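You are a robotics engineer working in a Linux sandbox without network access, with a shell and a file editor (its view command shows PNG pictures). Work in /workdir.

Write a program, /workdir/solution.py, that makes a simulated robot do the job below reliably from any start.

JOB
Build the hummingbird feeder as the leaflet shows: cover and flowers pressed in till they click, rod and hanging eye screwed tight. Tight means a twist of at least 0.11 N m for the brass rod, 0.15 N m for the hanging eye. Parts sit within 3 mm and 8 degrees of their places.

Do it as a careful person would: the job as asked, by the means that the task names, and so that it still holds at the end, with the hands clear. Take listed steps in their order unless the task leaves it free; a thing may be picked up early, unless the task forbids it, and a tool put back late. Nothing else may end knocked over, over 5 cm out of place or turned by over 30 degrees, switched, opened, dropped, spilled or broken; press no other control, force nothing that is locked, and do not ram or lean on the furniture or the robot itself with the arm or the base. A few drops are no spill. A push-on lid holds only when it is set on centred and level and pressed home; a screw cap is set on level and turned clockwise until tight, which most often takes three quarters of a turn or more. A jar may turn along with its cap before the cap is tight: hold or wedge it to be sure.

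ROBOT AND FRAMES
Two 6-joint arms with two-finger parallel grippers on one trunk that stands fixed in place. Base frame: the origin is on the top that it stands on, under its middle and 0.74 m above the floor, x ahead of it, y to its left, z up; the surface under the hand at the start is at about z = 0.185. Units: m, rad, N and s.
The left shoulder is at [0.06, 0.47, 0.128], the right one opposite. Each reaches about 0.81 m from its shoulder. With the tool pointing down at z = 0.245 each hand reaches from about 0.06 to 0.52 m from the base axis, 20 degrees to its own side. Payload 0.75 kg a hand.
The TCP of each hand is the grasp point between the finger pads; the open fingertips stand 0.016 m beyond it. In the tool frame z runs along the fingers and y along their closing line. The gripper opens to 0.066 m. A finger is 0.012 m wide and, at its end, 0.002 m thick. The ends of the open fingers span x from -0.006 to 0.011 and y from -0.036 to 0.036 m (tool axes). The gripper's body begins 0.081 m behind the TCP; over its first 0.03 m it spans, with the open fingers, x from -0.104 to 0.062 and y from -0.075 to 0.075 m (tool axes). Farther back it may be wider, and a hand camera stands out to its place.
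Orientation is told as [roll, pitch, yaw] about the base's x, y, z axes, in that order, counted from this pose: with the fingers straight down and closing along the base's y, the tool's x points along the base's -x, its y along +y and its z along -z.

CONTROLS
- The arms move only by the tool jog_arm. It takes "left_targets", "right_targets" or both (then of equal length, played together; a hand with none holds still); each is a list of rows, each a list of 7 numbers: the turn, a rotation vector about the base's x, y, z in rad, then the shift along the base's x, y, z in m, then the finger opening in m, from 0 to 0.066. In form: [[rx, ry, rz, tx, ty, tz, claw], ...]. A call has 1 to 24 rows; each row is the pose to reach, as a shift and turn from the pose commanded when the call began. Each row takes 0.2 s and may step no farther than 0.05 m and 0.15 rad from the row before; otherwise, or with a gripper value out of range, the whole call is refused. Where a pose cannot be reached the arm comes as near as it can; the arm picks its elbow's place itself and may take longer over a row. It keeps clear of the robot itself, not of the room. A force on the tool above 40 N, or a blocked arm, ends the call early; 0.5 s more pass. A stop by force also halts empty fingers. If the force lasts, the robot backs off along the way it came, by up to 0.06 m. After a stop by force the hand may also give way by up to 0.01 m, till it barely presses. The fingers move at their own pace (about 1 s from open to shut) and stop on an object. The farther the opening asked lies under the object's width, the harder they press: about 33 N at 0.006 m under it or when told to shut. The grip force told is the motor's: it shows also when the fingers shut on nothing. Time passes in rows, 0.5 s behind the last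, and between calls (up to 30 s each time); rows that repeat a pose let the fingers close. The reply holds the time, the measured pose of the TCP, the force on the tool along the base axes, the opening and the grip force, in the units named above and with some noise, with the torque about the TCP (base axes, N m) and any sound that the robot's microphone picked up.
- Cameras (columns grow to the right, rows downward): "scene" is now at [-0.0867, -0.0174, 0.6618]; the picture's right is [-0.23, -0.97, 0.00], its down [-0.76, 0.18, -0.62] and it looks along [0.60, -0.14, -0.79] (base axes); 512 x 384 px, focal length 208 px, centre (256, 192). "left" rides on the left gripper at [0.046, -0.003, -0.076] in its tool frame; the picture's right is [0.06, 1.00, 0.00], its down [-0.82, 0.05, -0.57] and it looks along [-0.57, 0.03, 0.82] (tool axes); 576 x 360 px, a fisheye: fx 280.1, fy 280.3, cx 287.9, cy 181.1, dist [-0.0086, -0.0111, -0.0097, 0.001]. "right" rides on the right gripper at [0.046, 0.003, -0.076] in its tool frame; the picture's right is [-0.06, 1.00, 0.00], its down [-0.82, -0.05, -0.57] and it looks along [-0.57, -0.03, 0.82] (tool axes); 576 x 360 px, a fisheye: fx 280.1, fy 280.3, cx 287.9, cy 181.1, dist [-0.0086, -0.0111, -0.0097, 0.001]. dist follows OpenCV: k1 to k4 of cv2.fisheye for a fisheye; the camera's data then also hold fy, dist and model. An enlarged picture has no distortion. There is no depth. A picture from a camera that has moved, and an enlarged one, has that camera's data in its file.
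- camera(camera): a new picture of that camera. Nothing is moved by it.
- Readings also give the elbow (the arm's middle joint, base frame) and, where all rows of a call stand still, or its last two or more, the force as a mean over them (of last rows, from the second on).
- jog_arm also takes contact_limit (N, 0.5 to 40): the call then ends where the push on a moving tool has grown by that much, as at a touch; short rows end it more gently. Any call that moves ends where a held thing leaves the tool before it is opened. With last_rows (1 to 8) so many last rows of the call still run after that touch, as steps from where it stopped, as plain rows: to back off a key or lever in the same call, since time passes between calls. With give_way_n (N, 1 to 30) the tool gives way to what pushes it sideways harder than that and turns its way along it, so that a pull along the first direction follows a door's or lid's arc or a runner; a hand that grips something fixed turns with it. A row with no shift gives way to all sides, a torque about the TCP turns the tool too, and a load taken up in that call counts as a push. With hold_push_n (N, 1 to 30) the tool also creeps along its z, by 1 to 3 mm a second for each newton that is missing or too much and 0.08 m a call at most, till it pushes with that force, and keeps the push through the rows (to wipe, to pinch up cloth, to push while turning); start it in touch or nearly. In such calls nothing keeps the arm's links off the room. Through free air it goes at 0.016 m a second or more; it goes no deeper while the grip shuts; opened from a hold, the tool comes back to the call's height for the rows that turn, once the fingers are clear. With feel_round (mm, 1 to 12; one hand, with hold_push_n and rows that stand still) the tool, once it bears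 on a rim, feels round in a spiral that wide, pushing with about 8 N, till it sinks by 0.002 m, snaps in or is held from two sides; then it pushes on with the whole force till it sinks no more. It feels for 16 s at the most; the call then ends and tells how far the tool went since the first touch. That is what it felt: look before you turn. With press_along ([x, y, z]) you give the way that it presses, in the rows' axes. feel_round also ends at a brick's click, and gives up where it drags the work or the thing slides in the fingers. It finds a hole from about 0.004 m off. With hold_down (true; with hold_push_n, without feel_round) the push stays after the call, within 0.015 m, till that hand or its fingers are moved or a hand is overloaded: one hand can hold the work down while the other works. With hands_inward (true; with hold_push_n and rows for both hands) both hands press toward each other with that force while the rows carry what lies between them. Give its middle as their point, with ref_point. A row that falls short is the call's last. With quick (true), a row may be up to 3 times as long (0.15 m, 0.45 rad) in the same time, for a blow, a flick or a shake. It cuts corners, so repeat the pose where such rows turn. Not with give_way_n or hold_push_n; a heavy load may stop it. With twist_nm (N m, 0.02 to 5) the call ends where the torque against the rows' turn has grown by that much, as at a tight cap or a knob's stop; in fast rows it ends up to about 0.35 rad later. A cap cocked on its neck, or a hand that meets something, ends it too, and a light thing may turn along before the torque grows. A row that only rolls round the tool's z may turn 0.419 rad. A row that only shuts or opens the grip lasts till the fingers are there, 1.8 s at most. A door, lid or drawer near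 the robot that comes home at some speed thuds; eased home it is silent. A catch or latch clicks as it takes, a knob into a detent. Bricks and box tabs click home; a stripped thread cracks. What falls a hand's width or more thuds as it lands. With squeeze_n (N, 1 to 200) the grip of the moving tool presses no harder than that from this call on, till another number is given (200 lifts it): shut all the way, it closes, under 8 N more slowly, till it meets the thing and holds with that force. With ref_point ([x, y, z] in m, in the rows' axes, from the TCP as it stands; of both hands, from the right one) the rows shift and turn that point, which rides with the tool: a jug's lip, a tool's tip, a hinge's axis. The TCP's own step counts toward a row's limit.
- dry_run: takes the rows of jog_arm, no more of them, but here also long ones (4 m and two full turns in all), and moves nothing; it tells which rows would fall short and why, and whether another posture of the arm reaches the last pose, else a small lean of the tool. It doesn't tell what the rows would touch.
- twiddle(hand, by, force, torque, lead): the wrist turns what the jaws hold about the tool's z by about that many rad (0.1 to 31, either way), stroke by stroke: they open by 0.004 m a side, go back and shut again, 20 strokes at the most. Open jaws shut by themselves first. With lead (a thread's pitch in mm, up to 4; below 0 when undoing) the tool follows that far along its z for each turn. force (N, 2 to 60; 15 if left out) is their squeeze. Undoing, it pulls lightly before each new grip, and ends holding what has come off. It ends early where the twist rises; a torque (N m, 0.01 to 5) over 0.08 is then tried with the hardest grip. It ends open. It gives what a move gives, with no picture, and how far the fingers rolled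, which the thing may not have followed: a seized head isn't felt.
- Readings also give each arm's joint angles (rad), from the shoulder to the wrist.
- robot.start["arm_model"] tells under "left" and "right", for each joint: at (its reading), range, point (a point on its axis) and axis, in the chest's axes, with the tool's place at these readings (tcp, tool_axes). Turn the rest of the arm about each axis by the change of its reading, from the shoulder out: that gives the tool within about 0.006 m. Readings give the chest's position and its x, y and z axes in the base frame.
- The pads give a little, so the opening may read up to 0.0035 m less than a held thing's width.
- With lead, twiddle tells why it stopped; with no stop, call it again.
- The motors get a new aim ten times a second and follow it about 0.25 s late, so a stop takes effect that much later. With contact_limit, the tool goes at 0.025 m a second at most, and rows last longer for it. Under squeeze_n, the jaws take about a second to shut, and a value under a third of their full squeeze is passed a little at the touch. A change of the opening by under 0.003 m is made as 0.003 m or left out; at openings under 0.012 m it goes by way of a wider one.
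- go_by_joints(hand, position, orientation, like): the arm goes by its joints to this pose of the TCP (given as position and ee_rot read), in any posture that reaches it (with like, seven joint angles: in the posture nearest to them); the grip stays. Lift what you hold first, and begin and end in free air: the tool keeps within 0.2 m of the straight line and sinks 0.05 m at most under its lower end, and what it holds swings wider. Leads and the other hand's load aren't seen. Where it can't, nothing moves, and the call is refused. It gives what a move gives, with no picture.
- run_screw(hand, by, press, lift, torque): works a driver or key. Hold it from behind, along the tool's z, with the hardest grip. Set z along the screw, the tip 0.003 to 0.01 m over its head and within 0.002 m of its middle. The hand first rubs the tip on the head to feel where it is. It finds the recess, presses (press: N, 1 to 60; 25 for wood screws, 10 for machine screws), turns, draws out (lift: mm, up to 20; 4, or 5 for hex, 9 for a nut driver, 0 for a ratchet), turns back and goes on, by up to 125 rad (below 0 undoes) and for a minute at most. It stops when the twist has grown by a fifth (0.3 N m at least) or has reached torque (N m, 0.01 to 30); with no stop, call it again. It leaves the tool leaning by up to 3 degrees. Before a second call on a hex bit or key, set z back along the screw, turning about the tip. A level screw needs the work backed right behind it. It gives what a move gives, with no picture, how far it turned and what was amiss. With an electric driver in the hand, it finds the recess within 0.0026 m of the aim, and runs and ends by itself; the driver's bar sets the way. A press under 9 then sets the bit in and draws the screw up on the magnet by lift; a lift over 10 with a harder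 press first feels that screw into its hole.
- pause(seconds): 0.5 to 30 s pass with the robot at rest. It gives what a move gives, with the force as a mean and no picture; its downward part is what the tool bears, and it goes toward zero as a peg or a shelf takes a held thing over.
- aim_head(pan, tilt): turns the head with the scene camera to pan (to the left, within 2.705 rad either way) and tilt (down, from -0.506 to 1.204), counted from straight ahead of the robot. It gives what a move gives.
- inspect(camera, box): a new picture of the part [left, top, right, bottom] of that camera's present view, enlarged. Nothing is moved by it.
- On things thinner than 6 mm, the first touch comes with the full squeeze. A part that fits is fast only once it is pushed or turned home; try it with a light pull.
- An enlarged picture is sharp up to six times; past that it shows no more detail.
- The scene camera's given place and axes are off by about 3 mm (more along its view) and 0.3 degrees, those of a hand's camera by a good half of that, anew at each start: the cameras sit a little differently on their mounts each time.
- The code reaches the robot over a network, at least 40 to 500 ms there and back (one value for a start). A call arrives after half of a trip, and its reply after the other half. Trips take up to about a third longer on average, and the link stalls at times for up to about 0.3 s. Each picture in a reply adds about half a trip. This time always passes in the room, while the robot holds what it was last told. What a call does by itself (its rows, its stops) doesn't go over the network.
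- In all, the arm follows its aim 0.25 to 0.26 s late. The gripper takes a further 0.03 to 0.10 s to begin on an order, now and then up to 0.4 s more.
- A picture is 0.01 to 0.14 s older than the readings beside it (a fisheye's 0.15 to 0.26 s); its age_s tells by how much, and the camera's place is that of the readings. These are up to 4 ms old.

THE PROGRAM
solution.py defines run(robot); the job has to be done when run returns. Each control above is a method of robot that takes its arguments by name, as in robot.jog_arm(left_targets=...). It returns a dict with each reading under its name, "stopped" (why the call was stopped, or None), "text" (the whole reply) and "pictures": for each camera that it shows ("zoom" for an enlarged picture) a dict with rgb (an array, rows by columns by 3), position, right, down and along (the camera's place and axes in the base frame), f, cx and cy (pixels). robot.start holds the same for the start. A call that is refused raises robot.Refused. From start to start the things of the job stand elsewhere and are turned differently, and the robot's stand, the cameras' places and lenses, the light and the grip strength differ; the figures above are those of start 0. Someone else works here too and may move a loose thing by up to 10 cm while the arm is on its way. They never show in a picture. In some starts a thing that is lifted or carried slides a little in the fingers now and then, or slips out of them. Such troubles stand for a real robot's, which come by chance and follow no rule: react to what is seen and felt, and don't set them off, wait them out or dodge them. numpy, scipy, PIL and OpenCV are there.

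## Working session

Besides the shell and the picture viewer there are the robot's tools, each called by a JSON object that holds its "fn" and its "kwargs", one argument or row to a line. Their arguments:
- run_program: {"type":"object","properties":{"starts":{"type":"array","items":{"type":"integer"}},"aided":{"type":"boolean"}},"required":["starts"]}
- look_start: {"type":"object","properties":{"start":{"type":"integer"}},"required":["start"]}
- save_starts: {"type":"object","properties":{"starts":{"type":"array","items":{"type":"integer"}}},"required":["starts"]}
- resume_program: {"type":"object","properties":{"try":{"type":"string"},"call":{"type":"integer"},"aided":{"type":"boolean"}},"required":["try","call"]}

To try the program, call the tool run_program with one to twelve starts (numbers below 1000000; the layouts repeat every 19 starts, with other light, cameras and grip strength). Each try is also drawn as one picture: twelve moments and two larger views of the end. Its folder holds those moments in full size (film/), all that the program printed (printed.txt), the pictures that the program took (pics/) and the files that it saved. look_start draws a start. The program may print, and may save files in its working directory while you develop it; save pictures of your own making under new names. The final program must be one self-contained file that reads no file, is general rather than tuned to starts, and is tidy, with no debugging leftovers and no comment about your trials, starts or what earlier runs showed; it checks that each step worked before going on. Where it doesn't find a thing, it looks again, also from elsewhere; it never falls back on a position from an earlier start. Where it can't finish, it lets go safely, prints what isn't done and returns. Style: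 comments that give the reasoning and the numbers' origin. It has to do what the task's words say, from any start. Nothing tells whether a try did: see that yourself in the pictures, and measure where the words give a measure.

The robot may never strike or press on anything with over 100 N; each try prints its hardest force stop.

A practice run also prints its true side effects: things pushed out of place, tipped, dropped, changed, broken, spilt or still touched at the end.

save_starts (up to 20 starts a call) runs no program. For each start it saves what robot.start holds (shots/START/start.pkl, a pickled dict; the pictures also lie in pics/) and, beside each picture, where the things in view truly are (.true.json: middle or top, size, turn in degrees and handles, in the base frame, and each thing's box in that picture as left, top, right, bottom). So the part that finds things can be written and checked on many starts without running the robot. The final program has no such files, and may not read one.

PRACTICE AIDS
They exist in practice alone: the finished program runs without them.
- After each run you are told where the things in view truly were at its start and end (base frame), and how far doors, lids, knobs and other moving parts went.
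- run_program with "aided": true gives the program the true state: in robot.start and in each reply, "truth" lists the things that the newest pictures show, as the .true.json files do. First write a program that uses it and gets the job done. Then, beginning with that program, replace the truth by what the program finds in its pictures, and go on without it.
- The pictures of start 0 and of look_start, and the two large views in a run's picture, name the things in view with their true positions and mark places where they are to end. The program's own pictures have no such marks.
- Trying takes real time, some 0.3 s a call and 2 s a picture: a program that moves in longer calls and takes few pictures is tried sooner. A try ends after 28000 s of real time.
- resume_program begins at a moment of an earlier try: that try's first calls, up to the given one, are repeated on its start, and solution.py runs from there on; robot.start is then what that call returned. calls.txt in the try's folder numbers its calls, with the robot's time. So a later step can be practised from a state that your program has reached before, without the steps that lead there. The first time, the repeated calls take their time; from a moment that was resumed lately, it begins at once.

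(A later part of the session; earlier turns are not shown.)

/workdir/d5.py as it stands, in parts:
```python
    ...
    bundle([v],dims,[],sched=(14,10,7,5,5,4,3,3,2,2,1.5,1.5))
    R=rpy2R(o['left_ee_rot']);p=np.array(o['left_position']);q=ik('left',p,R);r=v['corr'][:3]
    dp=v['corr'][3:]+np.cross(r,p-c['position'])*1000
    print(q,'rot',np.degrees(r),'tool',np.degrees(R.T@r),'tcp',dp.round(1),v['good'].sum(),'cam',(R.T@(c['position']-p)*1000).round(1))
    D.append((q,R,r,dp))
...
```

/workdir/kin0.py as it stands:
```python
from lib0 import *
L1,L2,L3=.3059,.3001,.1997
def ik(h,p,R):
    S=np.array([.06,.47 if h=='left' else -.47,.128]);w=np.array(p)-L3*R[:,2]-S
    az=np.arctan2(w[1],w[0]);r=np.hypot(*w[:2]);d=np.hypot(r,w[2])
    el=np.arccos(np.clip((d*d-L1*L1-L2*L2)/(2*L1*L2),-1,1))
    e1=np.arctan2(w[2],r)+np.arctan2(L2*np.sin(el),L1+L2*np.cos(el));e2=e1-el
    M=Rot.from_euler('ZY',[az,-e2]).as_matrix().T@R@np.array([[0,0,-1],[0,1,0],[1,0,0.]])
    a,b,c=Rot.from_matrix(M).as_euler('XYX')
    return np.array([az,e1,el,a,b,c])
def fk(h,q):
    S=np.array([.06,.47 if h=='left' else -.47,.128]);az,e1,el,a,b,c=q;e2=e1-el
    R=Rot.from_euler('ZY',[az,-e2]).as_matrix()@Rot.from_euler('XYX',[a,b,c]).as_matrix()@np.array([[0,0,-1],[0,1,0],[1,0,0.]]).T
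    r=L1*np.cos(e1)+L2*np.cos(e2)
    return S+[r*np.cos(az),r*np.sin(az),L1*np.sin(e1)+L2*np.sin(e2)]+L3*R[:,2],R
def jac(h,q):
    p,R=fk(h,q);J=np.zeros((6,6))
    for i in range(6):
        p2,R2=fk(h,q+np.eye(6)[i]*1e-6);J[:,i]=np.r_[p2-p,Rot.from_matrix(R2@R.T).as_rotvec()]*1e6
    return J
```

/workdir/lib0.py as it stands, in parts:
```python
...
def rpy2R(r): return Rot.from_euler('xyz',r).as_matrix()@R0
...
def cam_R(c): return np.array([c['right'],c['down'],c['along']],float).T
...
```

View /workdir/tmp/a.png

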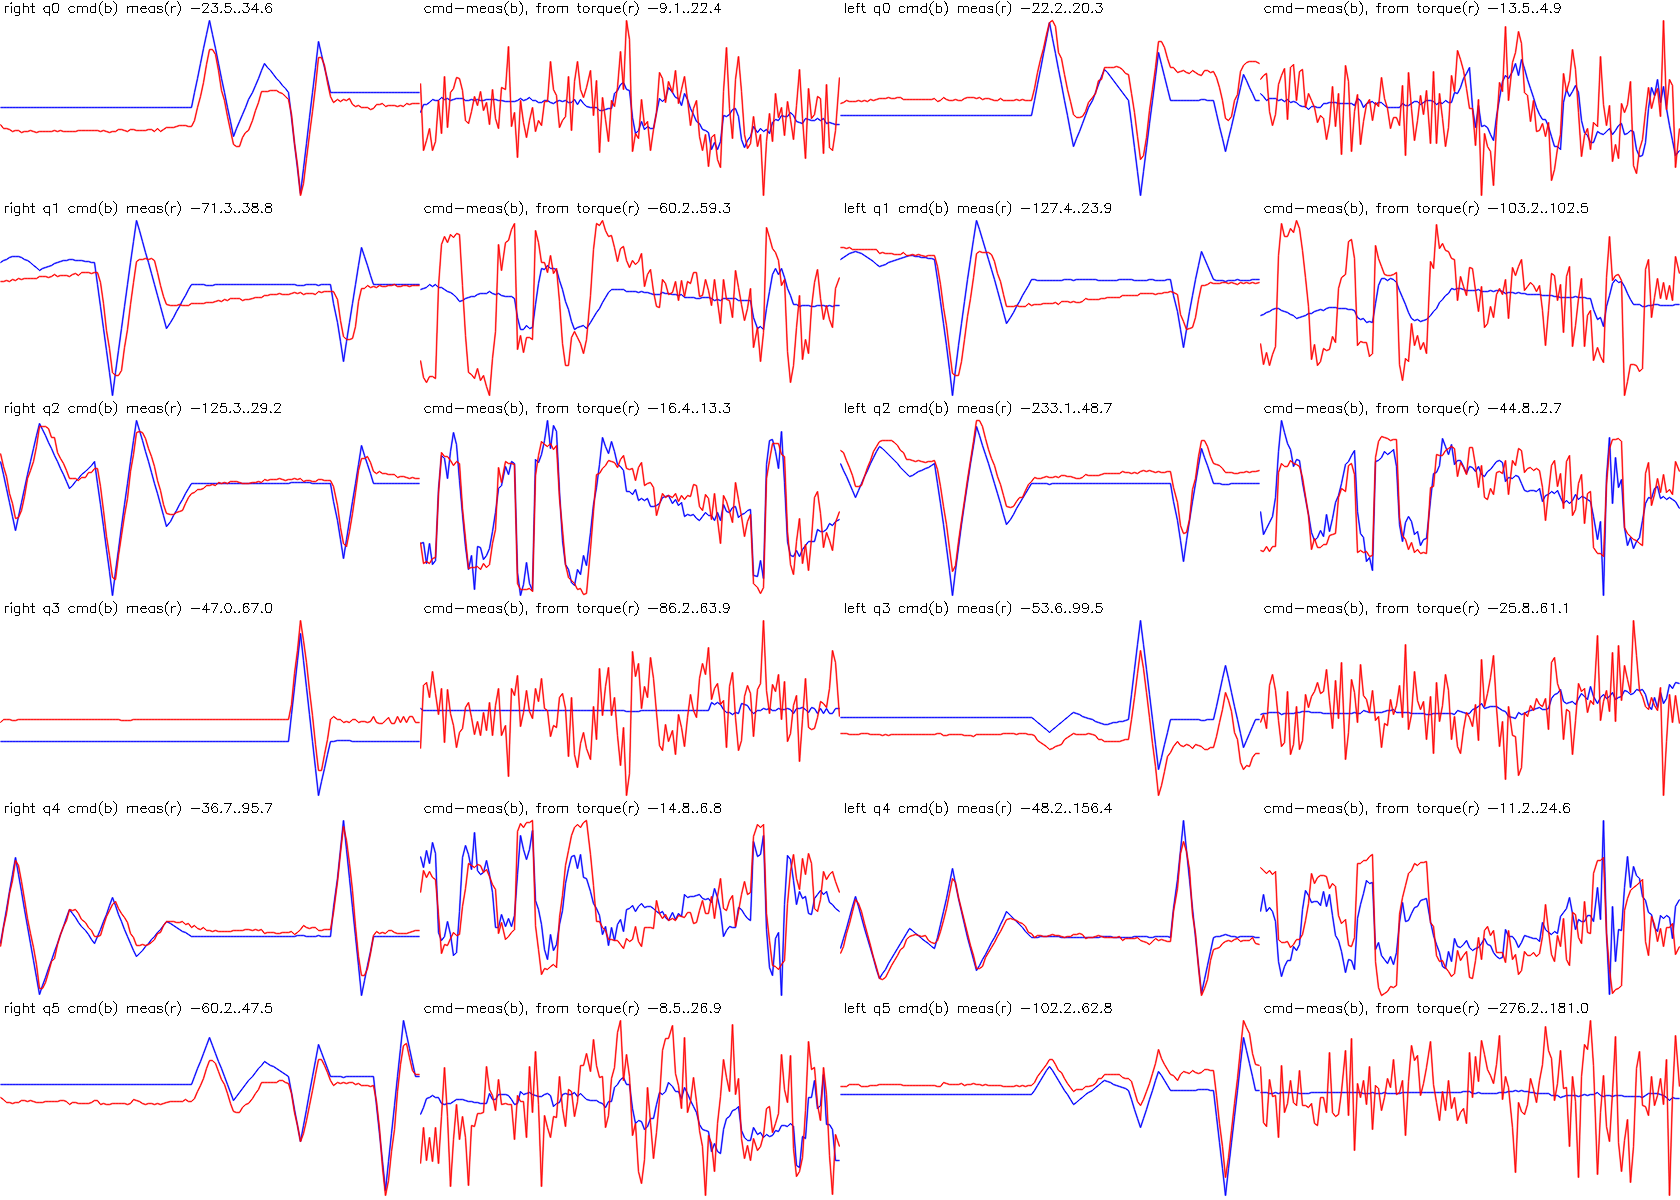

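```bash
cd /workdir; python3 - <<'EOF'
s=open('d5.py').read()
s=s.replace("R=rpy2R(o['left_ee_rot']);p=np.array(o['left_position']);","R=cam_R(c)@Mr.T;p=c['position']-R@Mp;")
s=s.replace("out={}","""out={}
MM=[]
for s_ in list(range(16)):
    d=pickle.load(open(f'shots/{s_}/start.pkl','rb'));R=rpy2R(d['left_ee_rot']);c=d['pictures']['left'];MM.append(np.r_[R.T@(c['position']-d['left_position'])*1000,(R.T@cam_R(c))[:,2]*100,c['f'],c['fy'],c['cx'],c['cy']])
print(np.mean(MM,0),np.std(MM,0))""")
s=s.replace("D=[]\n","D=[]\n  d=pickle.load(open(f'shots/{st}/start.pkl','rb'));R=rpy2R(d['left_ee_rot']);c=d['pictures']['left'];Mp=R.T@(c['position']-d['left_position']);Mr=R.T@cam_R(c)\n")
s=s.replace(",'cam',(R.T@(c['position']-p)*1000).round(1))",")")
open('d5.py','w').write(s)
EOF
python3 d5.py
```

```text
[ 46.23  -2.75 -75.99 -57.42   3.45  81.8  280.1  280.3  287.9  181.1 ] [0.53 0.47 0.13 0.06 0.1  0.04 0.   0.   0.   0.  ]
[-0.51  1.27  1.55 -0.02  1.32  0.01] rot [ 1.69 -3.13 -2.6 ] tool [-3.07 -1.84  2.56] tcp [-2.4 -2.3  0.6] 196
[-0.5   1.61  1.97 -0.03  0.93  0.03] rot [ 2.32 -3.59 -3.51] tool [-2.67 -1.9   4.46] tcp [-3.9 -2.2  1.9] 248
[-0.5   1.63  2.25 -0.07  0.42  0.07] rot [ 1.11 -2.7  -1.29] tool [-1.3  -1.76  2.32] tcp [-3.8 -6.9  2.7] 112
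[-0.5   1.63  1.98 -0.02  0.93  0.02] rot [ 1.4  -2.99 -1.25] tool [-2.21 -1.89  2.01] tcp [-1.4 -4.2  0. ] 142
[-0.51  1.29  1.57 -0.02  1.29  0.01] rot [ 1.79 -3.16 -1.14] tool [-3.11 -1.84  1.18] tcp [-3.3 -3.4  0.5] 197
[-0.51  1.09  1.26 -0.01  1.6   0.01] rot [ 1.52 -3.05 -3.5 ] tool [-3.46 -1.86  2.89] tcp [-1.8 -1.5 -0.4] 227
[-0.8   1.33  1.73  0.27  1.08 -1.2 ] rot [ 0.12 -1.38 -2.1 ] tool [ 0.8  -1.4   1.93] tcp [ 5.8 -8.6  3.6] 120
[-0.69  1.29  1.64  0.14  1.12 -1.03] rot [ 1.39 -3.14 -4.16] tool [ 0.18 -3.37  4.2 ] tcp [-2.1 -7.   1.5] 232
[-0.82  1.03  1.24  0.24  1.44 -1.94] rot [ 0.45 -2.54 -1.27] tool [ 2.29 -1.58  0.71] tcp [ 7.  -7.4 -0.2] 129
[-0.7   1.05  1.24  0.07  1.44 -1.8 ] rot [ 0.07 -2.56 -1.62] tool [ 2.35 -1.31  1.41] tcp [ 5.9 -4.6  0.8] 129
[-0.64  1.24  1.52  0.03  1.29 -0.94] rot [ 1.39 -3.27 -3.61] tool [-0.3  -3.58  3.56] tcp [-1.4 -5.9  0.5] 222
[-0.51  1.24  1.51 -0.01  1.36  0.01] rot [ 1.61 -3.09 -2.7 ] tool [-3.08 -1.85  2.55] tcp [-2.2 -1.7  0.4] 197
[-0.42  1.21  1.47 -0.01  1.34  0.9 ] rot [ 2.22 -3.1   1.83] tool [-3.55  1.3  -1.9 ] tcp [-5.5 -0.5  0.4] 201
[-0.26  1.29  1.68 -0.25  1.12  1.16] rot [ 2.89 -3.26  0.01] tool [-3.79  1.99  0.78] tcp [-7.1  2.  -1. ] 183
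[-0.27  1.05  1.17 -0.12  1.52  1.85] rot [ 2.53 -3.15 -2.67] tool [-1.05  3.86  2.73] tcp [ 1.   3.4 -0.7] 247
[-0.15  0.96  1.16 -0.3   1.53  2.  ] rot [ 2.62 -3.27 -2.34] tool [-0.59  4.    2.58] tcp [-0.7  4.3 -3.5] 225
[-0.39  0.81  0.89 -0.08  1.65  2.53] rot [ 2.   -3.32 -3.14] tool [1.7  3.75 2.8 ] tcp [ 3.8 -0.6 -1.2] 259
[-0.43  0.91  0.97  0.02  1.56  2.48] rot [ 2.15 -3.3  -3.4 ] tool [1.43 3.83 3.21] tcp [ 4.3 -1.8  1.5] 251
[-0.32  1.18  1.52 -0.15  1.23  1.26] rot [ 2.48 -3.23  0.06] tool [-3.33  2.33  0.25] tcp [-5.2  2.7 -0.5] 187
[-0.5   1.56  1.96 -0.03  0.89  0.04] rot [ 2.38 -3.49 -2.16] tool [-3.03 -1.81  3.16] tcp [-5.1 -4.8  1.8] 217
[-0.5   1.75  2.29 -0.05  0.5   0.06] rot [ 1.88 -3.4  -1.48] tool [-2.11 -1.99  2.98] tcp [-3.8 -7.7  1. ] 146
[-0.5   1.59  1.98 -0.02  0.88  0.02] rot [ 2.35 -3.53 -1.89] tool [-3.04 -1.88  2.97] tcp [-5.5 -5.2  1.8] 217
joint offs deg [-1.32  0.94  1.08  2.76 -2.24  0.03] [ 2.41 -4.42  0.29] [-0.49  0.31  0.  ]
res [1.96 1.54 1.05 0.41 0.38 1.48]
[-0.52  1.31  1.59 -0.02  1.31  0.01] rot [ 0.46  1.34 -3.34] tool [0.2  1.44 3.33] tcp [ 0.6  1.6 -2.2] 258
[-0.51  1.66  2.   -0.02  0.94  0.03] rot [ 1.43  0.83 -3.23] tool [0.12 1.49 3.31] tcp [ 1.2  1.  -3.5] 282
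[-0.52  1.68  2.28 -0.05  0.42  0.06] rot [ 2.23  0.38 -2.88] tool [0.02 1.51 3.34] tcp [ 1.7  0.6 -4.3] 247
[-0.51  1.68  2.02 -0.03  0.93  0.03] rot [ 1.49  0.79 -3.22] tool [0.1  1.49 3.32] tcp [ 0.8  1.  -3.5] 278
[-0.52  1.33  1.62 -0.02  1.28  0.01] rot [ 0.56  1.31 -3.35] tool [0.2  1.47 3.32] tcp [ 0.7  1.6 -2.1] 259
[-0.52  1.13  1.32 -0.01  1.57  0.01] rot [-0.08  1.64 -3.31] tool [0.24 1.42 3.4 ] tcp [ 0.6  1.8 -1.2] 246
[-0.83  1.37  1.77  0.27  1.07 -1.21] rot [ 2.12  1.21 -0.45] tool [-2.16  0.61  1.06] tcp [ 3.8  1.1 -2.6] 215
[-0.72  1.32  1.69  0.14  1.12 -1.04] rot [ 1.64  1.18 -3.07] tool [-1.39  0.72  3.33] tcp [ 2.1  3.4 -2.5] 265
[-0.84  1.07  1.31  0.24  1.41 -1.95] rot [ 1.79  1.71 -2.94] tool [-1.55 -0.72  3.44] tcp [ 2.3  4.6 -1.4] 272
[-0.72  1.1   1.3   0.07  1.41 -1.8 ] rot [ 1.19  1.41 -3.31] tool [-1.55 -0.46  3.42] tcp [ 1.5  3.9 -2.1] 271
[-0.66  1.28  1.57  0.03  1.27 -0.94] rot [ 1.03  1.24 -3.33] tool [-1.22  0.88  3.38] tcp [ 1.5  3.1 -2.1] 263
[-0.53  1.28  1.55 -0.02  1.35  0.01] rot [ 0.41  1.4  -3.35] tool [0.18 1.47 3.34] tcp [ 0.7  1.9 -2. ] 260
[-0.43  1.25  1.53 -0.01  1.32  0.9 ] rot [ 0.32  1.58 -3.37] tool [1.44 0.77 3.36] tcp [-0.2  0.9 -1.9] 263
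[-0.26  1.33  1.72 -0.25  1.12  1.17] rot [ 0.11  0.83 -3.63] tool [1.58 0.45 3.35] tcp [-0.4 -1.  -2. ] 265
[-0.27  1.1   1.24 -0.12  1.49  1.86] rot [-0.1   1.36 -3.42] tool [ 1.55 -0.7   3.27] tcp [-0.9  0.1 -1.4] 270
[-0.16  1.01  1.24 -0.31  1.51  2.02] rot [-0.72  0.67 -3.56] tool [ 1.38 -0.88  3.31] tcp [-1.6 -1.1 -0.2] 261
[-0.4   0.87  0.99 -0.08  1.6   2.53] rot [-0.04  1.6  -3.37] tool [ 0.88 -1.49  3.31] tcp [-1.   1.5 -0.7] 270
[-0.45  0.97  1.06  0.02  1.52  2.49] rot [ 0.58  1.78 -3.31] tool [ 1.   -1.49  3.35] tcp [-0.6  1.8 -1.6] 274
[-0.33  1.23  1.58 -0.15  1.22  1.26] rot [ 0.03  1.19 -3.6 ] tool [1.63 0.25 3.41] tcp [-0.4 -0.3 -2. ] 257
[-0.51  1.61  2.01 -0.03  0.89  0.04] rot [ 1.45  0.81 -3.23] tool [0.1  1.5  3.31] tcp [ 0.8  1.2 -3.8] 271
[-0.52  1.81  2.33 -0.04  0.52  0.04] rot [ 2.2   0.44 -2.87] tool [0.02 1.54 3.31] tcp [ 1.7  0.7 -4.2] 263
[-0.52  1.63  2.02 -0.03  0.88  0.03] rot [ 1.53  0.77 -3.24] tool [0.09 1.5  3.35] tcp [ 1.   1.1 -3.3] 282
joint offs deg [ 0.29 -0.67 -0.96 -0.1   1.92  3.48] [-0.76  0.23  2.63] [ 0.03 -0.12  0.06]
res [0.68 0.68 0.92 0.05 0.03 0.48]
```

View /workdir/tmp/a.png

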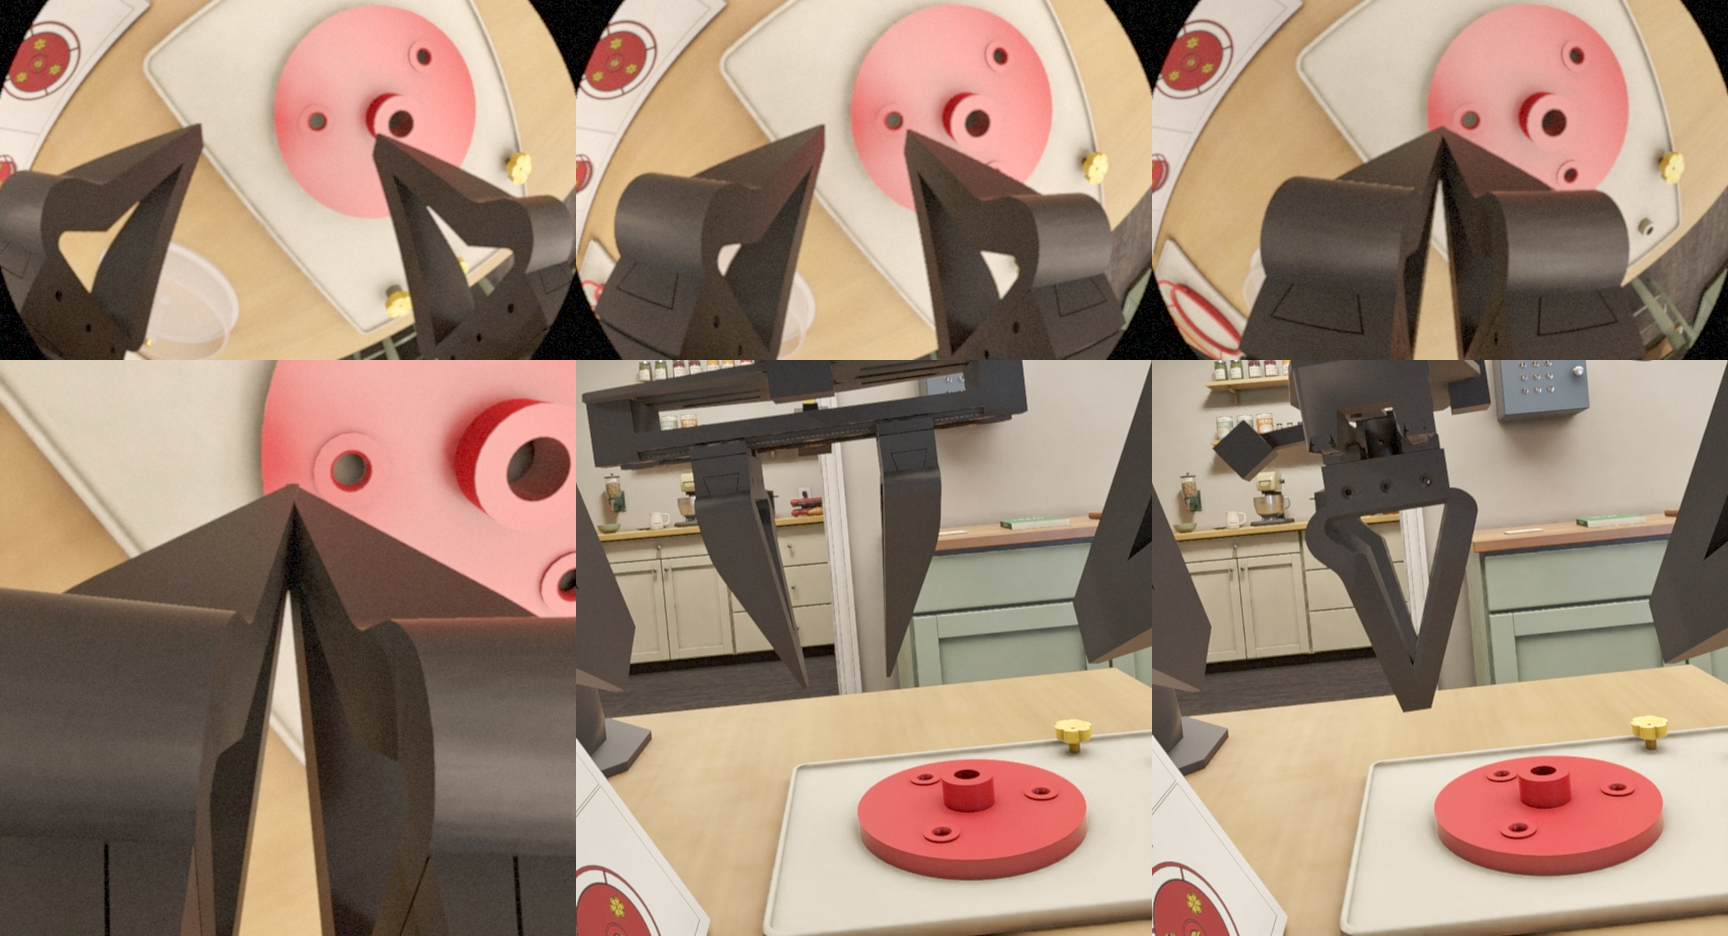

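```bash
cd /workdir
mkdir -p src; cat > src/a_core.py <<'EOF'
import itertools

import cv2
import numpy as np
from scipy.spatial import ConvexHull
from scipy.spatial.transform import Rotation

# ----------------------------------------------------------------------------------------------
# Poses: 4 x 4 matrices in the base frame. Lengths are millimetres; only the calls use metres.
# ----------------------------------------------------------------------------------------------

UP = np.array([0.0, 0.0, 1.0])
FINGERS_DOWN = np.diag([-1.0, 1.0, -1.0])
DEG = np.pi / 180


class Trouble(Exception):
    """A step did not work as it should."""


def norm(v):
    return float(np.linalg.norm(v))


def unit(v):
    return v / (np.linalg.norm(v, axis=-1, keepdims=True) + 1e-12)


def turn(vector):
    return Rotation.from_rotvec(vector).as_matrix()


def turn_between(a, b):
    """The least rotation vector that takes the unit vector a to b."""
    return unit(np.cross(a, b)) * np.arccos(np.clip(a @ b, -1, 1))


def pose(place=(0, 0, 0), axes=np.eye(3)):
    result = np.eye(4)
    result[:3, :3], result[:3, 3] = axes, place
    return result


def inverse(a):
    return pose(-a[:3, :3].T @ a[:3, 3], a[:3, :3].T)


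def carry(a, points):
    return np.asarray(points, float) @ a[:3, :3].T + a[:3, 3]


def shifted(a, by):
    return pose(a[:3, 3] + by, a[:3, :3])


def turned(a, vector, about):
    return pose(about + turn(vector) @ (a[:3, 3] - about), turn(vector) @ a[:3, :3])


def difference(a, b):
    """The shift and the rotation vector that lead from pose a to pose b."""
    return b[:3, 3] - a[:3, 3], Rotation.from_matrix(b[:3, :3] @ a[:3, :3].T).as_rotvec()


def between(a, b, share):
    shift, vector = difference(a, b)
    return pose(a[:3, 3] + share * shift, turn(share * vector) @ a[:3, :3])


def lean_of(a):
    """The angle between a part's axis and the vertical."""
    return float(np.arccos(np.clip(a[2, 2], -1, 1)))


def upright(a):
    """The same place and heading, with the axis set vertical."""
    return turned(a, turn_between(a[:3, 2], UP), a[:3, 3])


def tool_axes(heading, tilt):
    """The tool with its fingers tilted from straight down toward the heading, camera behind."""
    return Rotation.from_euler("ZY", [heading, -tilt]).as_matrix() @ FINGERS_DOWN


def camera_pose(data):
    return pose(1000 * np.asarray(data["position"], float),
                Rotation.from_matrix(np.array([data["right"], data["down"], data["along"]]).T).as_matrix())

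EOF
cat > src/c_arm.py <<'EOF'

# ----------------------------------------------------------------------------------------------
# The arms. Joints here: waist, upper arm's elevation, elbow's bend, forearm roll, wrist pitch,
# wrist roll.
# ----------------------------------------------------------------------------------------------

OPEN = 66.0
WRIST_TO_TOOL = np.array([[0.0, 0, 1], [0, 1, 0], [-1, 0, 0]])
# Friction lets a joint rest this far (rad) to either side of its command: half the gap between
# where it stops coming from above and from below. Refined while the arm moves.
SLACK = np.array([3.0, 20.0, 8.0, 2.5, 4.5, 3.5]) * 1e-3
# The ranges of arm_model in these joints. The elbow stays bent and the wrist unstraightened,
# as the arm loses a freedom there.
LOWEST = np.array([-3.0, 0.17, 0.2, -2.9, 0.15, -3.0])
HIGHEST = np.array([3.0, 3.1, 2.85, 2.9, 2.17, 3.0])
# Kept free in plans, for the joints' offsets (up to 6 degrees) and for later corrections.
SPARE = np.array([0.1, 0.08, 0.28, 0.2, 0.12, 0.12, 0.15])[[0, 1, 2, 3, 4, 6]]


class Arm:
    """One arm. Poses given to it and told by it are true ones, as far as it is calibrated."""

    def __init__(self, robot, side):
        self.robot, self.side = robot, side
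        start = robot.start
        model = start["arm_model"][side]
        points = 1000 * np.array(model["point"] + [model["tcp"]])
        self.shoulder = points[1] + 1000 * np.array(start["chest position"])
        self.links = [norm(points[b] - points[a]) for a, b in ((1, 3), (3, 5), (5, 7))]
        self.offset = np.zeros(6)
        self.slack = SLACK.copy()
        self.lead = np.zeros(6)
        self.way = np.zeros(6)
        self.opening = OPEN
        self.take(start)
        self.mount = inverse(self.forward(self.joints)) @ camera_pose(start["pictures"][side])
        # The joints' zeros may each be some degrees off, but in such a way that the TCP is
        # only some millimetres off.
        rates = self.rates(np.array([0.0, 1.1, 1.3, 0.0, 1.3, 0.0]))[:3]
        self.certainty = np.diag(1 / (np.array([1.5, 1.5, 2, 3, 3, 3]) * DEG) ** 2) + rates.T @ rates / 4.0 ** 2

    def forward(self, joints):
        waist, upper, bend = joints[:3]
        angles = np.array([upper, upper - bend])
        out, up = self.links[:2] @ np.cos(angles), self.links[:2] @ np.sin(angles)
        axes = (Rotation.from_euler("ZY", [waist, bend - upper])
                * Rotation.from_euler("XYX", joints[3:])).as_matrix() @ WRIST_TO_TOOL
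        return pose(self.shoulder + [out * np.cos(waist), out * np.sin(waist), up] + self.links[2] * axes[:, 2], axes)

    def backward(self, tool):
        first, second, hand = self.links
        wrist = tool[:3, 3] - hand * tool[:3, 2] - self.shoulder
        waist = np.arctan2(wrist[1], wrist[0])
        bend = np.arccos(np.clip((wrist @ wrist - first ** 2 - second ** 2) / (2 * first * second), -1, 1))
        upper = (np.arctan2(wrist[2], norm(wrist[:2]))
                 + np.arctan2(second * np.sin(bend), first + second * np.cos(bend)))
        m = Rotation.from_euler("ZY", [waist, bend - upper]).as_matrix().T @ tool[:3, :3] @ WRIST_TO_TOOL.T
        return np.array([waist, upper, bend, np.arctan2(m[1, 0], -m[2, 0]),
                         np.arccos(np.clip(m[0, 0], -1, 1)), np.arctan2(m[0, 1], m[0, 2])])

    def rates(self, joints):
        """The tool's shift and turn for each radian of each joint."""
        here = self.forward(joints)
        return np.array([np.concatenate(difference(here, self.forward(joints + step)))
                         for step in 1e-6 * np.eye(6)]).T * 1e6

    def reaches(self, tool, spare=1.0):
        joints = self.backward(tool) - self.offset
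        return bool(np.all(joints > LOWEST + spare * SPARE) and np.all(joints < HIGHEST - spare * SPARE))

    def heading_to(self, place):
        return np.arctan2(place[1] - self.shoulder[1], place[0] - self.shoulder[0])

    def distance_to(self, place):
        return norm(place[:2] - self.shoulder[:2])

    @property
    def tool(self):
        return self.forward(self.joints + self.offset)

    def take(self, reply):
        """Takes over the readings of a reply."""
        axes = Rotation.from_euler("xyz", reply[self.side + "_ee_rot"]).as_matrix() @ FINGERS_DOWN
        self.joints = self.backward(pose(1000 * np.array(reply[self.side + "_position"]), axes))
        self.width = 1000 * reply[self.side + "_gripper_width"]
        self.force = np.array(reply[self.side + "_contact_force"])
        self.torque = np.array(reply[self.side + "_ft_torque"])
        self.reply = reply
        return reply

    def calibrate(self, picture, sight, height=None):
        """Learns the joints' offsets from a level part: it seems to lean as the camera does."""
        rates = self.rates(picture.joints + self.offset)
        rows, errors = list(rates[3:5]), list(turn_between(sight.pose[:3, 2], UP)[:2])
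        noise = np.zeros((3, 3))
        noise[:2, :2] = 9 * sight.spread[3:5, 3:5] + np.eye(2) * (0.2 * DEG) ** 2
        noise[2, 2] = 9 * sight.spread[2, 2] + 2.0 ** 2
        if height is not None:
            lever = sight.pose[:3, 3] - picture.tool[:3, 3]
            rows.append(rates[2] + np.cross(rates[3:].T, lever)[:, 2])
            errors.append(height - sight.pose[2, 3])
        rows, errors = np.array(rows), np.array(errors)
        noise = noise[:len(rows), :len(rows)]
        # The offsets drift a little with posture and load, so old sights fade.
        spread = np.linalg.inv(self.certainty) + np.eye(6) * (0.02 * DEG) ** 2
        if errors @ np.linalg.solve(rows @ spread @ rows.T + noise, errors) > 25:
            return
        self.certainty = np.linalg.inv(spread) + rows.T @ np.linalg.solve(noise, rows)
        self.offset = self.offset + np.linalg.solve(self.certainty, rows.T @ np.linalg.solve(noise, errors))

    def send(self, commands, rest=0, **options):
        """Plays joint commands, as rows that count from the last command."""
        last = self.forward(self.joints + self.lead)
        path = [last]
        for joints in commands:
            a, b = path[-1], self.forward(joints)
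            shift, vector = difference(a, b)
            count = int(max(norm(shift) / 45, norm(vector) / 0.14)) + 1
            path += [between(a, b, (i + 1) / count) for i in range(count)]
        path = path[1:] + path[-1:] * rest
        for first in range(0, len(path), 24):
            rows = []
            for target in path[first:first + 24]:
                shift, vector = difference(last, target)
                rows.append([float(v) for v in (*vector, *shift / 1000, self.opening / 1000)])
            self.take(self.robot.jog_arm(**{self.side + "_targets": rows}, **options))
            last = target
            if self.reply["stopped"]:
                break
        return self.reply

    def follow(self, route, rest=1, locked=()):
        """Runs through joint readings. Each joint's command leads it by its slack, which is
        crossed at once where the joint turns round, so that all joints set off together."""
        commands, joints, lead, way = [], self.joints, self.lead, self.way
        reversed_ = np.zeros(6, bool)
        for goal in route:
            step = goal - joints
            new_way = np.where(abs(step) > 2e-4, np.sign(step), 0)
            reversed_ = np.where(new_way == 0, reversed_, new_way != way)
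            way = np.where(new_way == 0, way, new_way)
            lead = np.where(new_way == 0, lead, new_way * self.slack)
            commands.append(goal + lead)
            joints = goal
        before = self.joints
        self.send(commands, rest)
        asked, short = joints - before, joints - self.joints
        moving = abs(asked) > 2e-4
        stuck = moving & (abs(self.joints - before) < 0.3 * abs(asked)) & (abs(asked) < 0.02)
        # A joint that fell short after turning round has more slack than reckoned.
        learn = reversed_ & ~stuck & (len(route) < 4)
        self.slack = np.clip(self.slack + learn * 0.2 * way * short, 0.5 * SLACK, 1.6 * SLACK)
        self.lead = np.where(moving, way * self.slack * np.where(stuck, 0.75, 1.0), lead + short)
        self.lead, self.way = np.clip(self.lead, -self.slack, self.slack), way
        if self.reply["stopped"]:
            self.lead = np.zeros(6)
            raise Trouble(f"the {self.side} arm was stopped: {self.reply['stopped']}")

    def move(self, *goals, speed=120.0, rest=1):
        """Takes the tool through the goals on straight lines, at the speed in mm a second."""
        route, here = [], self.tool
        for goal in goals:
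            shift, vector = difference(here, goal)
            count = int(max(norm(shift) / (0.2 * speed), norm(vector) / 0.12)) + 1
            route += [self.backward(between(here, goal, (i + 1) / count)) - self.offset for i in range(count)]
            here = goal
        self.follow(route, rest)

    def settle(self, goal, within=0.4, height_within=1.0, tries=8):
        """Corrects by the readings till the TCP is at the goal. The wrist has the least slack,
        so it makes the small corrections; 100 mm a radian weighs its lean against the place."""
        weights = np.array([1, 1, within / height_within, 40, 40, 40])
        for _ in range(tries):
            shift, vector = difference(self.tool, goal)
            if norm(shift[:2]) < within and abs(shift[2]) < height_within and norm(vector) < 0.8 * DEG:
                return True
            error = weights * np.concatenate([shift, vector])
            rates = weights[:, None] * self.rates(self.joints + self.offset)
            best = None
            for free in itertools.product((True, False), repeat=4):
                free = np.array([*free[:3], True, free[3], True])
                step = np.zeros(6)
                step[free] = np.linalg.lstsq(rates[:, free], error, rcond=None)[0]
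                # Turning a joint round lands it less exactly, by about a sixth of its slack.
                risk = np.linalg.norm(rates, axis=0) * self.slack / 6 * (step * self.way < 0)
                cost = norm(error - rates @ step) ** 2 + risk @ risk
                if best is None or cost < best[0]:
                    best = cost, step
            self.follow([self.joints + best[1]])
        return False

    def set_fingers(self, opening, **options):
        self.opening = float(np.clip(opening, 0, OPEN))
        before = self.joints
        self.send([self.joints + self.lead], 2, **options)
        self.lead = np.clip(self.lead + before - self.joints, -self.slack, self.slack)

EOF
sed -i 's/^SPARE = .*/SPARE = np.array([0.1, 0.08, 0.28, 0.2, 0.12, 0.15])/; s/, rest=1, locked=()/, rest=1/' src/c_arm.py
cat > src/t_servo.py <<'EOF'
def run(robot):
    rng=np.random.default_rng(0)
    for side,P,th in (('right',[420,-270,180],0),('left',[500,30,120],0.5),('left',[400,250,100],0.1)):
        A=Arm(robot,side) if P[0]!=400 else A
        P=np.array(P,float);G=pose(P,tool_axes(A.heading_to(P),th));M=turn([0,0,A.heading_to(P)])
        A.move(G);print(side,'first',(difference(G,A.tool)[0]@M).round(1))
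        f=A.follow;log=[]
        def ff(*a,**k):
            f(*a,**k);log.append((difference(G,A.tool)[0]@M).round(1).tolist())
        A.follow=ff
        for i in range(14):
            log.clear()
            G=shifted(G,rng.normal(size=3)*[1,1,1]*(1 if i%2 else 4))
            ok=A.settle(G);print(ok,len(log),log,np.degrees(norm(difference(G,A.tool)[1])).round(2))
        log.clear()
        for d in (-5,-5,-5,-5,20,-20):
            G=shifted(G,[0,0,d]);A.move(G,speed=25)
        print('descend',log,A.slack*1e3)
        A.follow=f
        for w in (30,0,66):
            t=A.reply['t'];A.set_fingers(w);print(w,A.width,A.reply['t']-t)
EOF
cat > build.py <<'EOF'
import sys,glob
parts=sorted(glob.glob('src/[a-h]_*.py'))+['src/'+a+'.py' for a in sys.argv[1:]]
open('solution.py','w').write(''.join(open(p).read() for p in parts))
print(parts)
EOF
python3 build.py t_servo; python3 -c "
import solution as S,pickle,numpy as np
class R: start=pickle.load(open('shots/0/start.pkl','rb'))
A=S.Arm(R,'left');print(A.links,A.shoulder,A.joints,A.tool.round(3),A.mount.round(3))
q=np.array([.3,1,1.2,.4,1,-2]);print(A.backward(A.forward(q)))"
```

```text
['src/a_core.py', 'src/c_arm.py', 'src/t_servo.py']
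[305.90895704441215, 299.989816493827, 199.74996871088618] [ 60.  469.9 128.1] [6.01305930e-01 1.33289693e+00 1.40960605e+00 7.81255969e-04
 1.53235261e+00 6.00924924e-01] [[-9.990e-01 -1.000e-03 -3.200e-02  3.597e+02]
 [ 0.000e+00  1.000e+00 -2.100e-02  6.757e+02]
 [ 3.200e-02 -2.100e-02 -9.990e-01  2.028e+02]
 [ 0.000e+00  0.000e+00  0.000e+00  1.000e+00]] [[ 6.000e-02 -8.170e-01 -5.740e-01  4.646e+01]
 [ 9.980e-01  4.800e-02  3.500e-02 -3.299e+00]
 [-1.000e-03 -5.750e-01  8.180e-01 -7.610e+01]
 [ 0.000e+00  0.000e+00  0.000e+00  1.000e+00]]
[ 0.3  1.   1.2  0.4  1.  -2. ]
```

{"fn": "run_program", "kwargs": {
  "starts": [13]
}}

```text
start 13: the program ran to its end; ended at 275 s after 268 calls; force stops 0; side effects: none; picture: runs/008_start13/film.png
truly, at the start (base frame, m): nectar basin middle [0.474, -0.035, 0.033], turned 106.0 degrees; perch ring middle [0.444, -0.293, 0.02], turned 92.0 degrees; ant moat cup middle [0.607, -0.229, 0.018], turned 92.0 degrees; feeder cover middle [0.431, 0.253, 0.02], turned 88.0 degrees; flower port middle [0.589, 0.188, 0.019], turned 88.0 degrees; flower port middle [0.591, 0.248, 0.019], turned 88.0 degrees; flower port middle [0.539, 0.339, 0.017], turned 107.0 degrees; brass rod middle [0.612, -0.3, 0.057], turned 92.0 degrees; hanging eye middle [0.614, -0.36, 0.029], turned 92.0 degrees; feeder leaflet middle [0.2, -0.105, 0.133], turned 89.0 degrees; flower tray middle [0.471, 0.251, 0.009], turned 88.0 degrees; perch tray middle [0.494, -0.292, 0.007], turned 92.0 degrees
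truly, at the end (base frame, m): nectar basin middle [0.474, -0.035, 0.033], turned 106.0 degrees; perch ring middle [0.444, -0.293, 0.02], turned 92.0 degrees; ant moat cup middle [0.607, -0.229, 0.018], turned 92.0 degrees; feeder cover middle [0.431, 0.253, 0.02], turned 88.0 degrees; flower port middle [0.589, 0.188, 0.019], turned 88.0 degrees; flower port middle [0.591, 0.248, 0.019], turned 88.0 degrees; flower port middle [0.539, 0.339, 0.017], turned 107.0 degrees; brass rod middle [0.612, -0.3, 0.057], turned 92.0 degrees; hanging eye middle [0.614, -0.36, 0.029], turned 92.0 degrees; flower tray middle [0.471, 0.251, 0.009], turned 88.0 degrees; perch tray middle [0.494, -0.292, 0.007], turned 92.0 degrees; feeder leaflet middle [0.2, -0.105, 0.133], turned 89.0 degrees
, -0.5], [-0.2, -0.2, -0.9], [-0.5, -0.1, -0.4]] 1.44
False 8 [[-0.8, 0.3, 1.1], [-0.8, 0.0, 1.2], [-0.1, 0.2, 2.0], [0.5, 0.4, 1.4], [-0.5, 0.4, -1.7], [-0.9, 0.2, -1.4], [-0.3, -0.6, -0.4], [1.0, 1.3, 3.7]] 1.2
False 8 [[0.3, 0.4, -0.1], [-1.0, -1.3, -0.8], [-1.0, 0.1, -0.5], [0.5, 0.4, -1.7], [-1.6, -0.6, -2.3], [0.6, 0.2, 2.2], [-1.7, -0.5, -3.5], [0.0, 0.7, 2.6]] 1.06
descend [[0.7, -0.5, 0.0], [-0.1, 0.2, -0.8], [-0.8, -0.1, -0.7], [-0.2, -0.1, 0.9], [0.3, -0.3, -3.4], [-0.6, 0.7, 2.8]] [ 1.61241999 21.43177753  4.          1.25        2.25        1.75      ]
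30 30.0 1.5
0 0.0 1.6000000000000227
66 65.9 2.0
left first [ 0.6 -0.8 12.5]
False 8 [[-0.9, -0.0, 2.0], [-0.4, 1.5, -0.8], [-1.7, 1.0, -0.7], [-0.0, 0.1, 0.2], [0.3, -0.4, 0.5], [-0.5, 0.2, 1.1], [0.1, -0.1, -3.0], [0.3, -0.4, -1.0]] 0.77
False 8 [[0.1, -0.6, -0.4], [0.3, -0.0, -0.3], [0.4, 0.5, -0.2], [0.5, -0.4, -0.3], [1.0, -0.2, 3.7], [-0.3, 0.5, 0.8], [-0.0, -0.1, -0.2], [-0.3, -0.2, -0.2]] 0.77
True 3 [[0.4, -0.5, 1.1], [-0.2, 0.4, -0.2], [-0.3, 0.1, -0.1]] 0.4
False 8 [[-0.1, 0.9, -0.3], [-0.4, 0.7, -0.2], [-0.3, -0.6, -0.2], [-0.4, -0.6, 0.7], [-0.5, -0.2, 0.9], [0.8, 0.5, 0.4], [-0.4, 0.1, -0.2], [-0.2, -0.4, -0.5]] 0.87
False 8 [[-3.1, 0.8, -3.9], [0.3, -0.2, -0.0], [0.3, -0.9, 0.1], [0.5, 0.5, 0.3], [0.6, 0.5, 0.4], [0.1, -0.2, 0.3], [0.0, 1.0, 0.2], [0.0, 0.8, 0.2]] 0.87
True 5 [[-1.0, -1.2, 0.4], [-0.2, 0.5, 0.8], [-0.1, -0.7, 0.9], [0.1, -0.5, 0.5], [0.1, 0.2, -0.6]] 0.73
True 2 [[-0.4, 0.7, 1.0], [-0.3, -0.1, -0.9]] 0.56
False 8 [[0.1, -0.5, -1.4], [0.5, 0.4, 0.0], [1.0, 0.2, 1.1], [1.0, -1.0, 0.7], [-0.3, 0.9, 0.0], [-0.6, 0.5, 0.0], [-0.7, -0.3, 0.2], [0.9, -0.5, 0.5]] 0.84
True 4 [[0.4, -1.5, 0.9], [-0.4, -1.0, 0.7], [-0.6, -0.0, 0.7], [-0.2, 0.1, 0.8]] 0.29
True 0 [] 0.29
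False 8 [[-0.2, 0.8, -1.5], [-0.3, -0.3, -0.4], [-0.0, -0.5, 0.6], [0.4, -0.4, -1.3], [0.2, -0.3, -1.2], [0.9, -0.1, 1.0], [-0.1, 0.6, -0.3], [0.1, 0.4, 0.5]] 0.34
True 2 [[0.0, -0.4, -0.7], [0.1, 0.1, -0.2]] 0.47
True 3 [[-0.5, 0.3, 1.1], [-1.3, 0.4, -0.7], [-0.1, -0.1, -0.6]] 0.24
False 8 [[1.1, 0.4, 0.3], [0.5, -1.1, 0.2], [-0.7, -0.3, 0.2], [-0.1, -0.4, 0.2], [0.3, -0.3, 0.4], [1.1, -0.2, 0.4], [0.3, 2.1, 0.3], [1.1, -1.1, 0.7]] 0.46
descend [[-0.0, 1.1, 0.6], [-0.7, -0.3, -0.1], [0.3, -0.2, -0.3], [-0.2, -0.5, -0.2], [0.9, 0.9, -0.0], [-1.2, -1.0, -0.6]] [ 2.8537829  16.27876317  7.60448742  1.61323714  3.74898193  2.58861045]
30 30.0 1.7000000000000455
0 0.0 1.599999999999966
66 65.9 1.900000000000034
```

```bash
cd /workdir; cat > src/t_noise.py <<'EOF'
import pickle
def run(robot):
    np.set_printoptions(linewidth=250,suppress=True,precision=1)
    A=Arm(robot,'right');P=np.array([420,-270,180.]);G=pose(P,tool_axes(A.heading_to(P),0.1))
    A.move(G);cmd=A.joints+A.lead;LOG=[]
    def step(dq,rest=1):
        nonlocal cmd
        A.lead=cmd-A.joints;cmd=cmd+dq;A.send([cmd],rest);LOG.append((cmd.copy(),A.joints.copy(),A.reply));return A.joints.copy()
    for j in (0,4,2,1):
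        q0=step(np.eye(6)[j]*0.05,3)
        Q=np.array([step(np.zeros(6)) for i in range(8)]+[step(np.eye(6)[j]*0.0005) for i in range(30)])
        print('joint',j);print(((Q-q0)*1e3).T)
    pickle.dump(LOG,open('log.pkl','wb'))
EOF
python3 build.py t_noise
```

```text
['src/a_core.py', 'src/c_arm.py', 'src/t_noise.py']
```

{"fn": "run_program", "kwargs": {
  "starts": [13]
}}

```text
start 13: the program ran to its end; ended at 153 s after 157 calls; force stops 0; side effects: none; picture: runs/009_start13/film.png
truly, at the start (base frame, m): nectar basin middle [0.474, -0.035, 0.033], turned 106.0 degrees; perch ring middle [0.444, -0.293, 0.02], turned 92.0 degrees; ant moat cup middle [0.607, -0.229, 0.018], turned 92.0 degrees; feeder cover middle [0.431, 0.253, 0.02], turned 88.0 degrees; flower port middle [0.589, 0.188, 0.019], turned 88.0 degrees; flower port middle [0.591, 0.248, 0.019], turned 88.0 degrees; flower port middle [0.539, 0.339, 0.017], turned 107.0 degrees; brass rod middle [0.612, -0.3, 0.057], turned 92.0 degrees; hanging eye middle [0.614, -0.36, 0.029], turned 92.0 degrees; feeder leaflet middle [0.2, -0.105, 0.133], turned 89.0 degrees; flower tray middle [0.471, 0.251, 0.009], turned 88.0 degrees; perch tray middle [0.494, -0.292, 0.007], turned 92.0 degrees
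truly, at the end (base frame, m): nectar basin middle [0.474, -0.035, 0.033], turned 106.0 degrees; perch ring middle [0.444, -0.293, 0.02], turned 92.0 degrees; ant moat cup middle [0.607, -0.229, 0.018], turned 92.0 degrees; feeder cover middle [0.431, 0.253, 0.02], turned 88.0 degrees; flower port middle [0.589, 0.188, 0.019], turned 88.0 degrees; flower port middle [0.591, 0.248, 0.019], turned 88.0 degrees; flower port middle [0.539, 0.339, 0.017], turned 107.0 degrees; brass rod middle [0.612, -0.3, 0.057], turned 92.0 degrees; hanging eye middle [0.614, -0.36, 0.029], turned 92.0 degrees; perch tray middle [0.494, -0.292, 0.007], turned 92.0 degrees; feeder leaflet middle [0.2, -0.105, 0.133], turned 89.0 degrees; flower tray middle [0.471, 0.251, 0.009], turned 88.0 degrees
0.4  0.4  0.6  0.6  0.7  0.9  1.   1.1  1.1  1.5  1.6  1.7  1.6  1.4  0.5  0.9  0.9  1.   1.   1.2  1.2  0.9  1.1  0.9  1.2  0.8  1.   1.1  1.   1.2  1.1  1.2  1.2]]
joint 2
[[ 0.1  0.6  0.6  0.8  0.9  1.   0.9  1.2  1.1  1.1  0.8  0.7  0.7  0.7  1.2  1.1  0.9  0.9  0.9  1.   1.4  1.3  1.4  1.3  1.2  1.   1.1  1.   1.   0.4  0.1 -0.6 -0.4  0.5  0.7  0.4 -0.7 -1. ]
 [-0.   0.7 -0.3  0.6  0.8  0.8  1.2  1.6  0.7  1.5  2.1  1.1  1.8  2.2  2.5  2.9  2.4  2.3  2.7  2.9  2.7  3.2  3.7  4.2  4.6  4.8  3.7  4.1  4.5  4.6  5.1  4.2  4.5  4.9  5.1  5.3  5.3  5.2]
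 [ 0.6  1.8  1.3  3.1  3.8  4.4  5.2  6.5  5.7  8.1  9.4  8.6  9.8 10.7 11.7 12.5 13.  13.5 14.3 15.  15.1 15.7 17.4 18.  18.5 19.  17.7 18.6 19.4 19.5 20.6 20.1 20.7 21.3 21.9 22.4 22.3 22.1]
 [-0.  -1.  -1.1 -1.1 -1.1 -1.1 -1.1 -1.1 -1.1 -1.1 -1.1 -1.2 -1.1 -1.1 -1.1 -1.1 -1.1 -1.1 -1.1 -1.1 -3.2 -3.2 -3.2 -3.2 -3.2 -3.2 -3.2 -3.2 -3.2 -3.2 -3.2 -3.3 -3.2 -5.3 -5.3 -5.3 -3.4 -3.4]
 [ 0.3 -0.2  1.4  0.4  0.   0.3 -0.1 -0.9  1.   1.4  0.6  2.5  2.   1.5  0.7  0.3 -0.6 -1.2 -1.7 -2.1 -1.4 -1.5 -2.7 -2.9 -3.  -3.4 -1.1 -1.5 -2.  -2.  -2.5 -0.9 -1.3 -1.5 -1.9 -2.3  7.   7. ]
 [ 0.1  0.8  1.8  1.9  2.1  2.1  2.1  2.3  2.3  2.3  1.9  1.9  2.   1.9  2.4  2.3  2.1  2.1  2.   2.1  2.9  2.8  2.8  2.7  2.7  2.4  2.6  2.5  2.4  1.9  1.6  0.9  1.1  2.4  2.5  2.3  1.   0.6]]
joint 1
[[-0.  -0.2 -0.5 -0.5 -0.5  0.1  0.1 -1.2 -1.2 -1.2 -2.4 -1.8 -1.8 -1.8 -2.2 -2.2 -2.2 -2.1 -2.1 -2.1 -2.6 -2.6 -2.4 -1.9 -1.7 -1.7 -2.  -2.1 -2.1 -2.7 -2.6 -2.6 -2.3 -2.4 -2.4 -2.4 -3.1 -3. ]
 [ 0.7  0.9  1.8  1.8  1.9  1.1  2.5  2.7  2.8  2.8  3.7  5.   5.1  5.2  5.9  6.   7.4  6.9  7.   8.4  8.9  8.9  8.8  8.6  8.5  8.5 10.  10.5 10.5 11.  11.3 11.4 12.  12.4 12.5 12.6 13.2 13.5]
 [ 0.6  0.5  1.3  1.   0.7 -0.6  0.5  0.5  0.2 -0.1  1.   2.4  1.8  1.3  1.5  0.9  2.   0.7  0.2  1.3  0.8 -0.2 -1.  -1.2 -2.3 -3.  -2.  -1.4 -1.4 -1.1 -1.  -1.6 -1.5 -1.3 -1.8 -2.4 -2.1 -2. ]
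 [ 0.   0.   0.   0.   0.   0.   0.   2.1  2.1  2.1  2.1  1.1  1.1  1.1  1.1  1.1  1.1  1.1  1.1  1.1  1.1  1.1  1.1  1.1  1.1  1.1  2.3  2.2  2.2  3.3  3.3  3.3  3.2  3.3  3.3  3.3  3.3  3.3]
 [-0.9 -0.6 -1.5 -1.2 -0.8 -0.3 -2.  -1.7 -1.4 -1.1 -1.3 -3.3 -2.7 -2.  -1.5 -0.9 -2.6  0.2  0.9 -0.8  0.1  3.1  3.8  1.8  2.8  5.5 -3.  -3.1 -3.1 -2.9 -2.6 -2.  -1.4 -2.2 -1.6 -0.9 -0.7 -0.5]
 [ 1.   0.8  0.5  0.5  0.5  1.1  2.   0.4  0.4  0.4 -0.7 -0.1 -0.  -0.  -0.3 -0.3 -0.4 -0.3 -0.3 -0.3 -0.7 -0.7 -0.5 -0.   0.2  0.2 -0.4  0.5  0.5 -0.3 -0.1 -0.1  0.2  0.   0.   0.1 -0.6 -0.5]]
```

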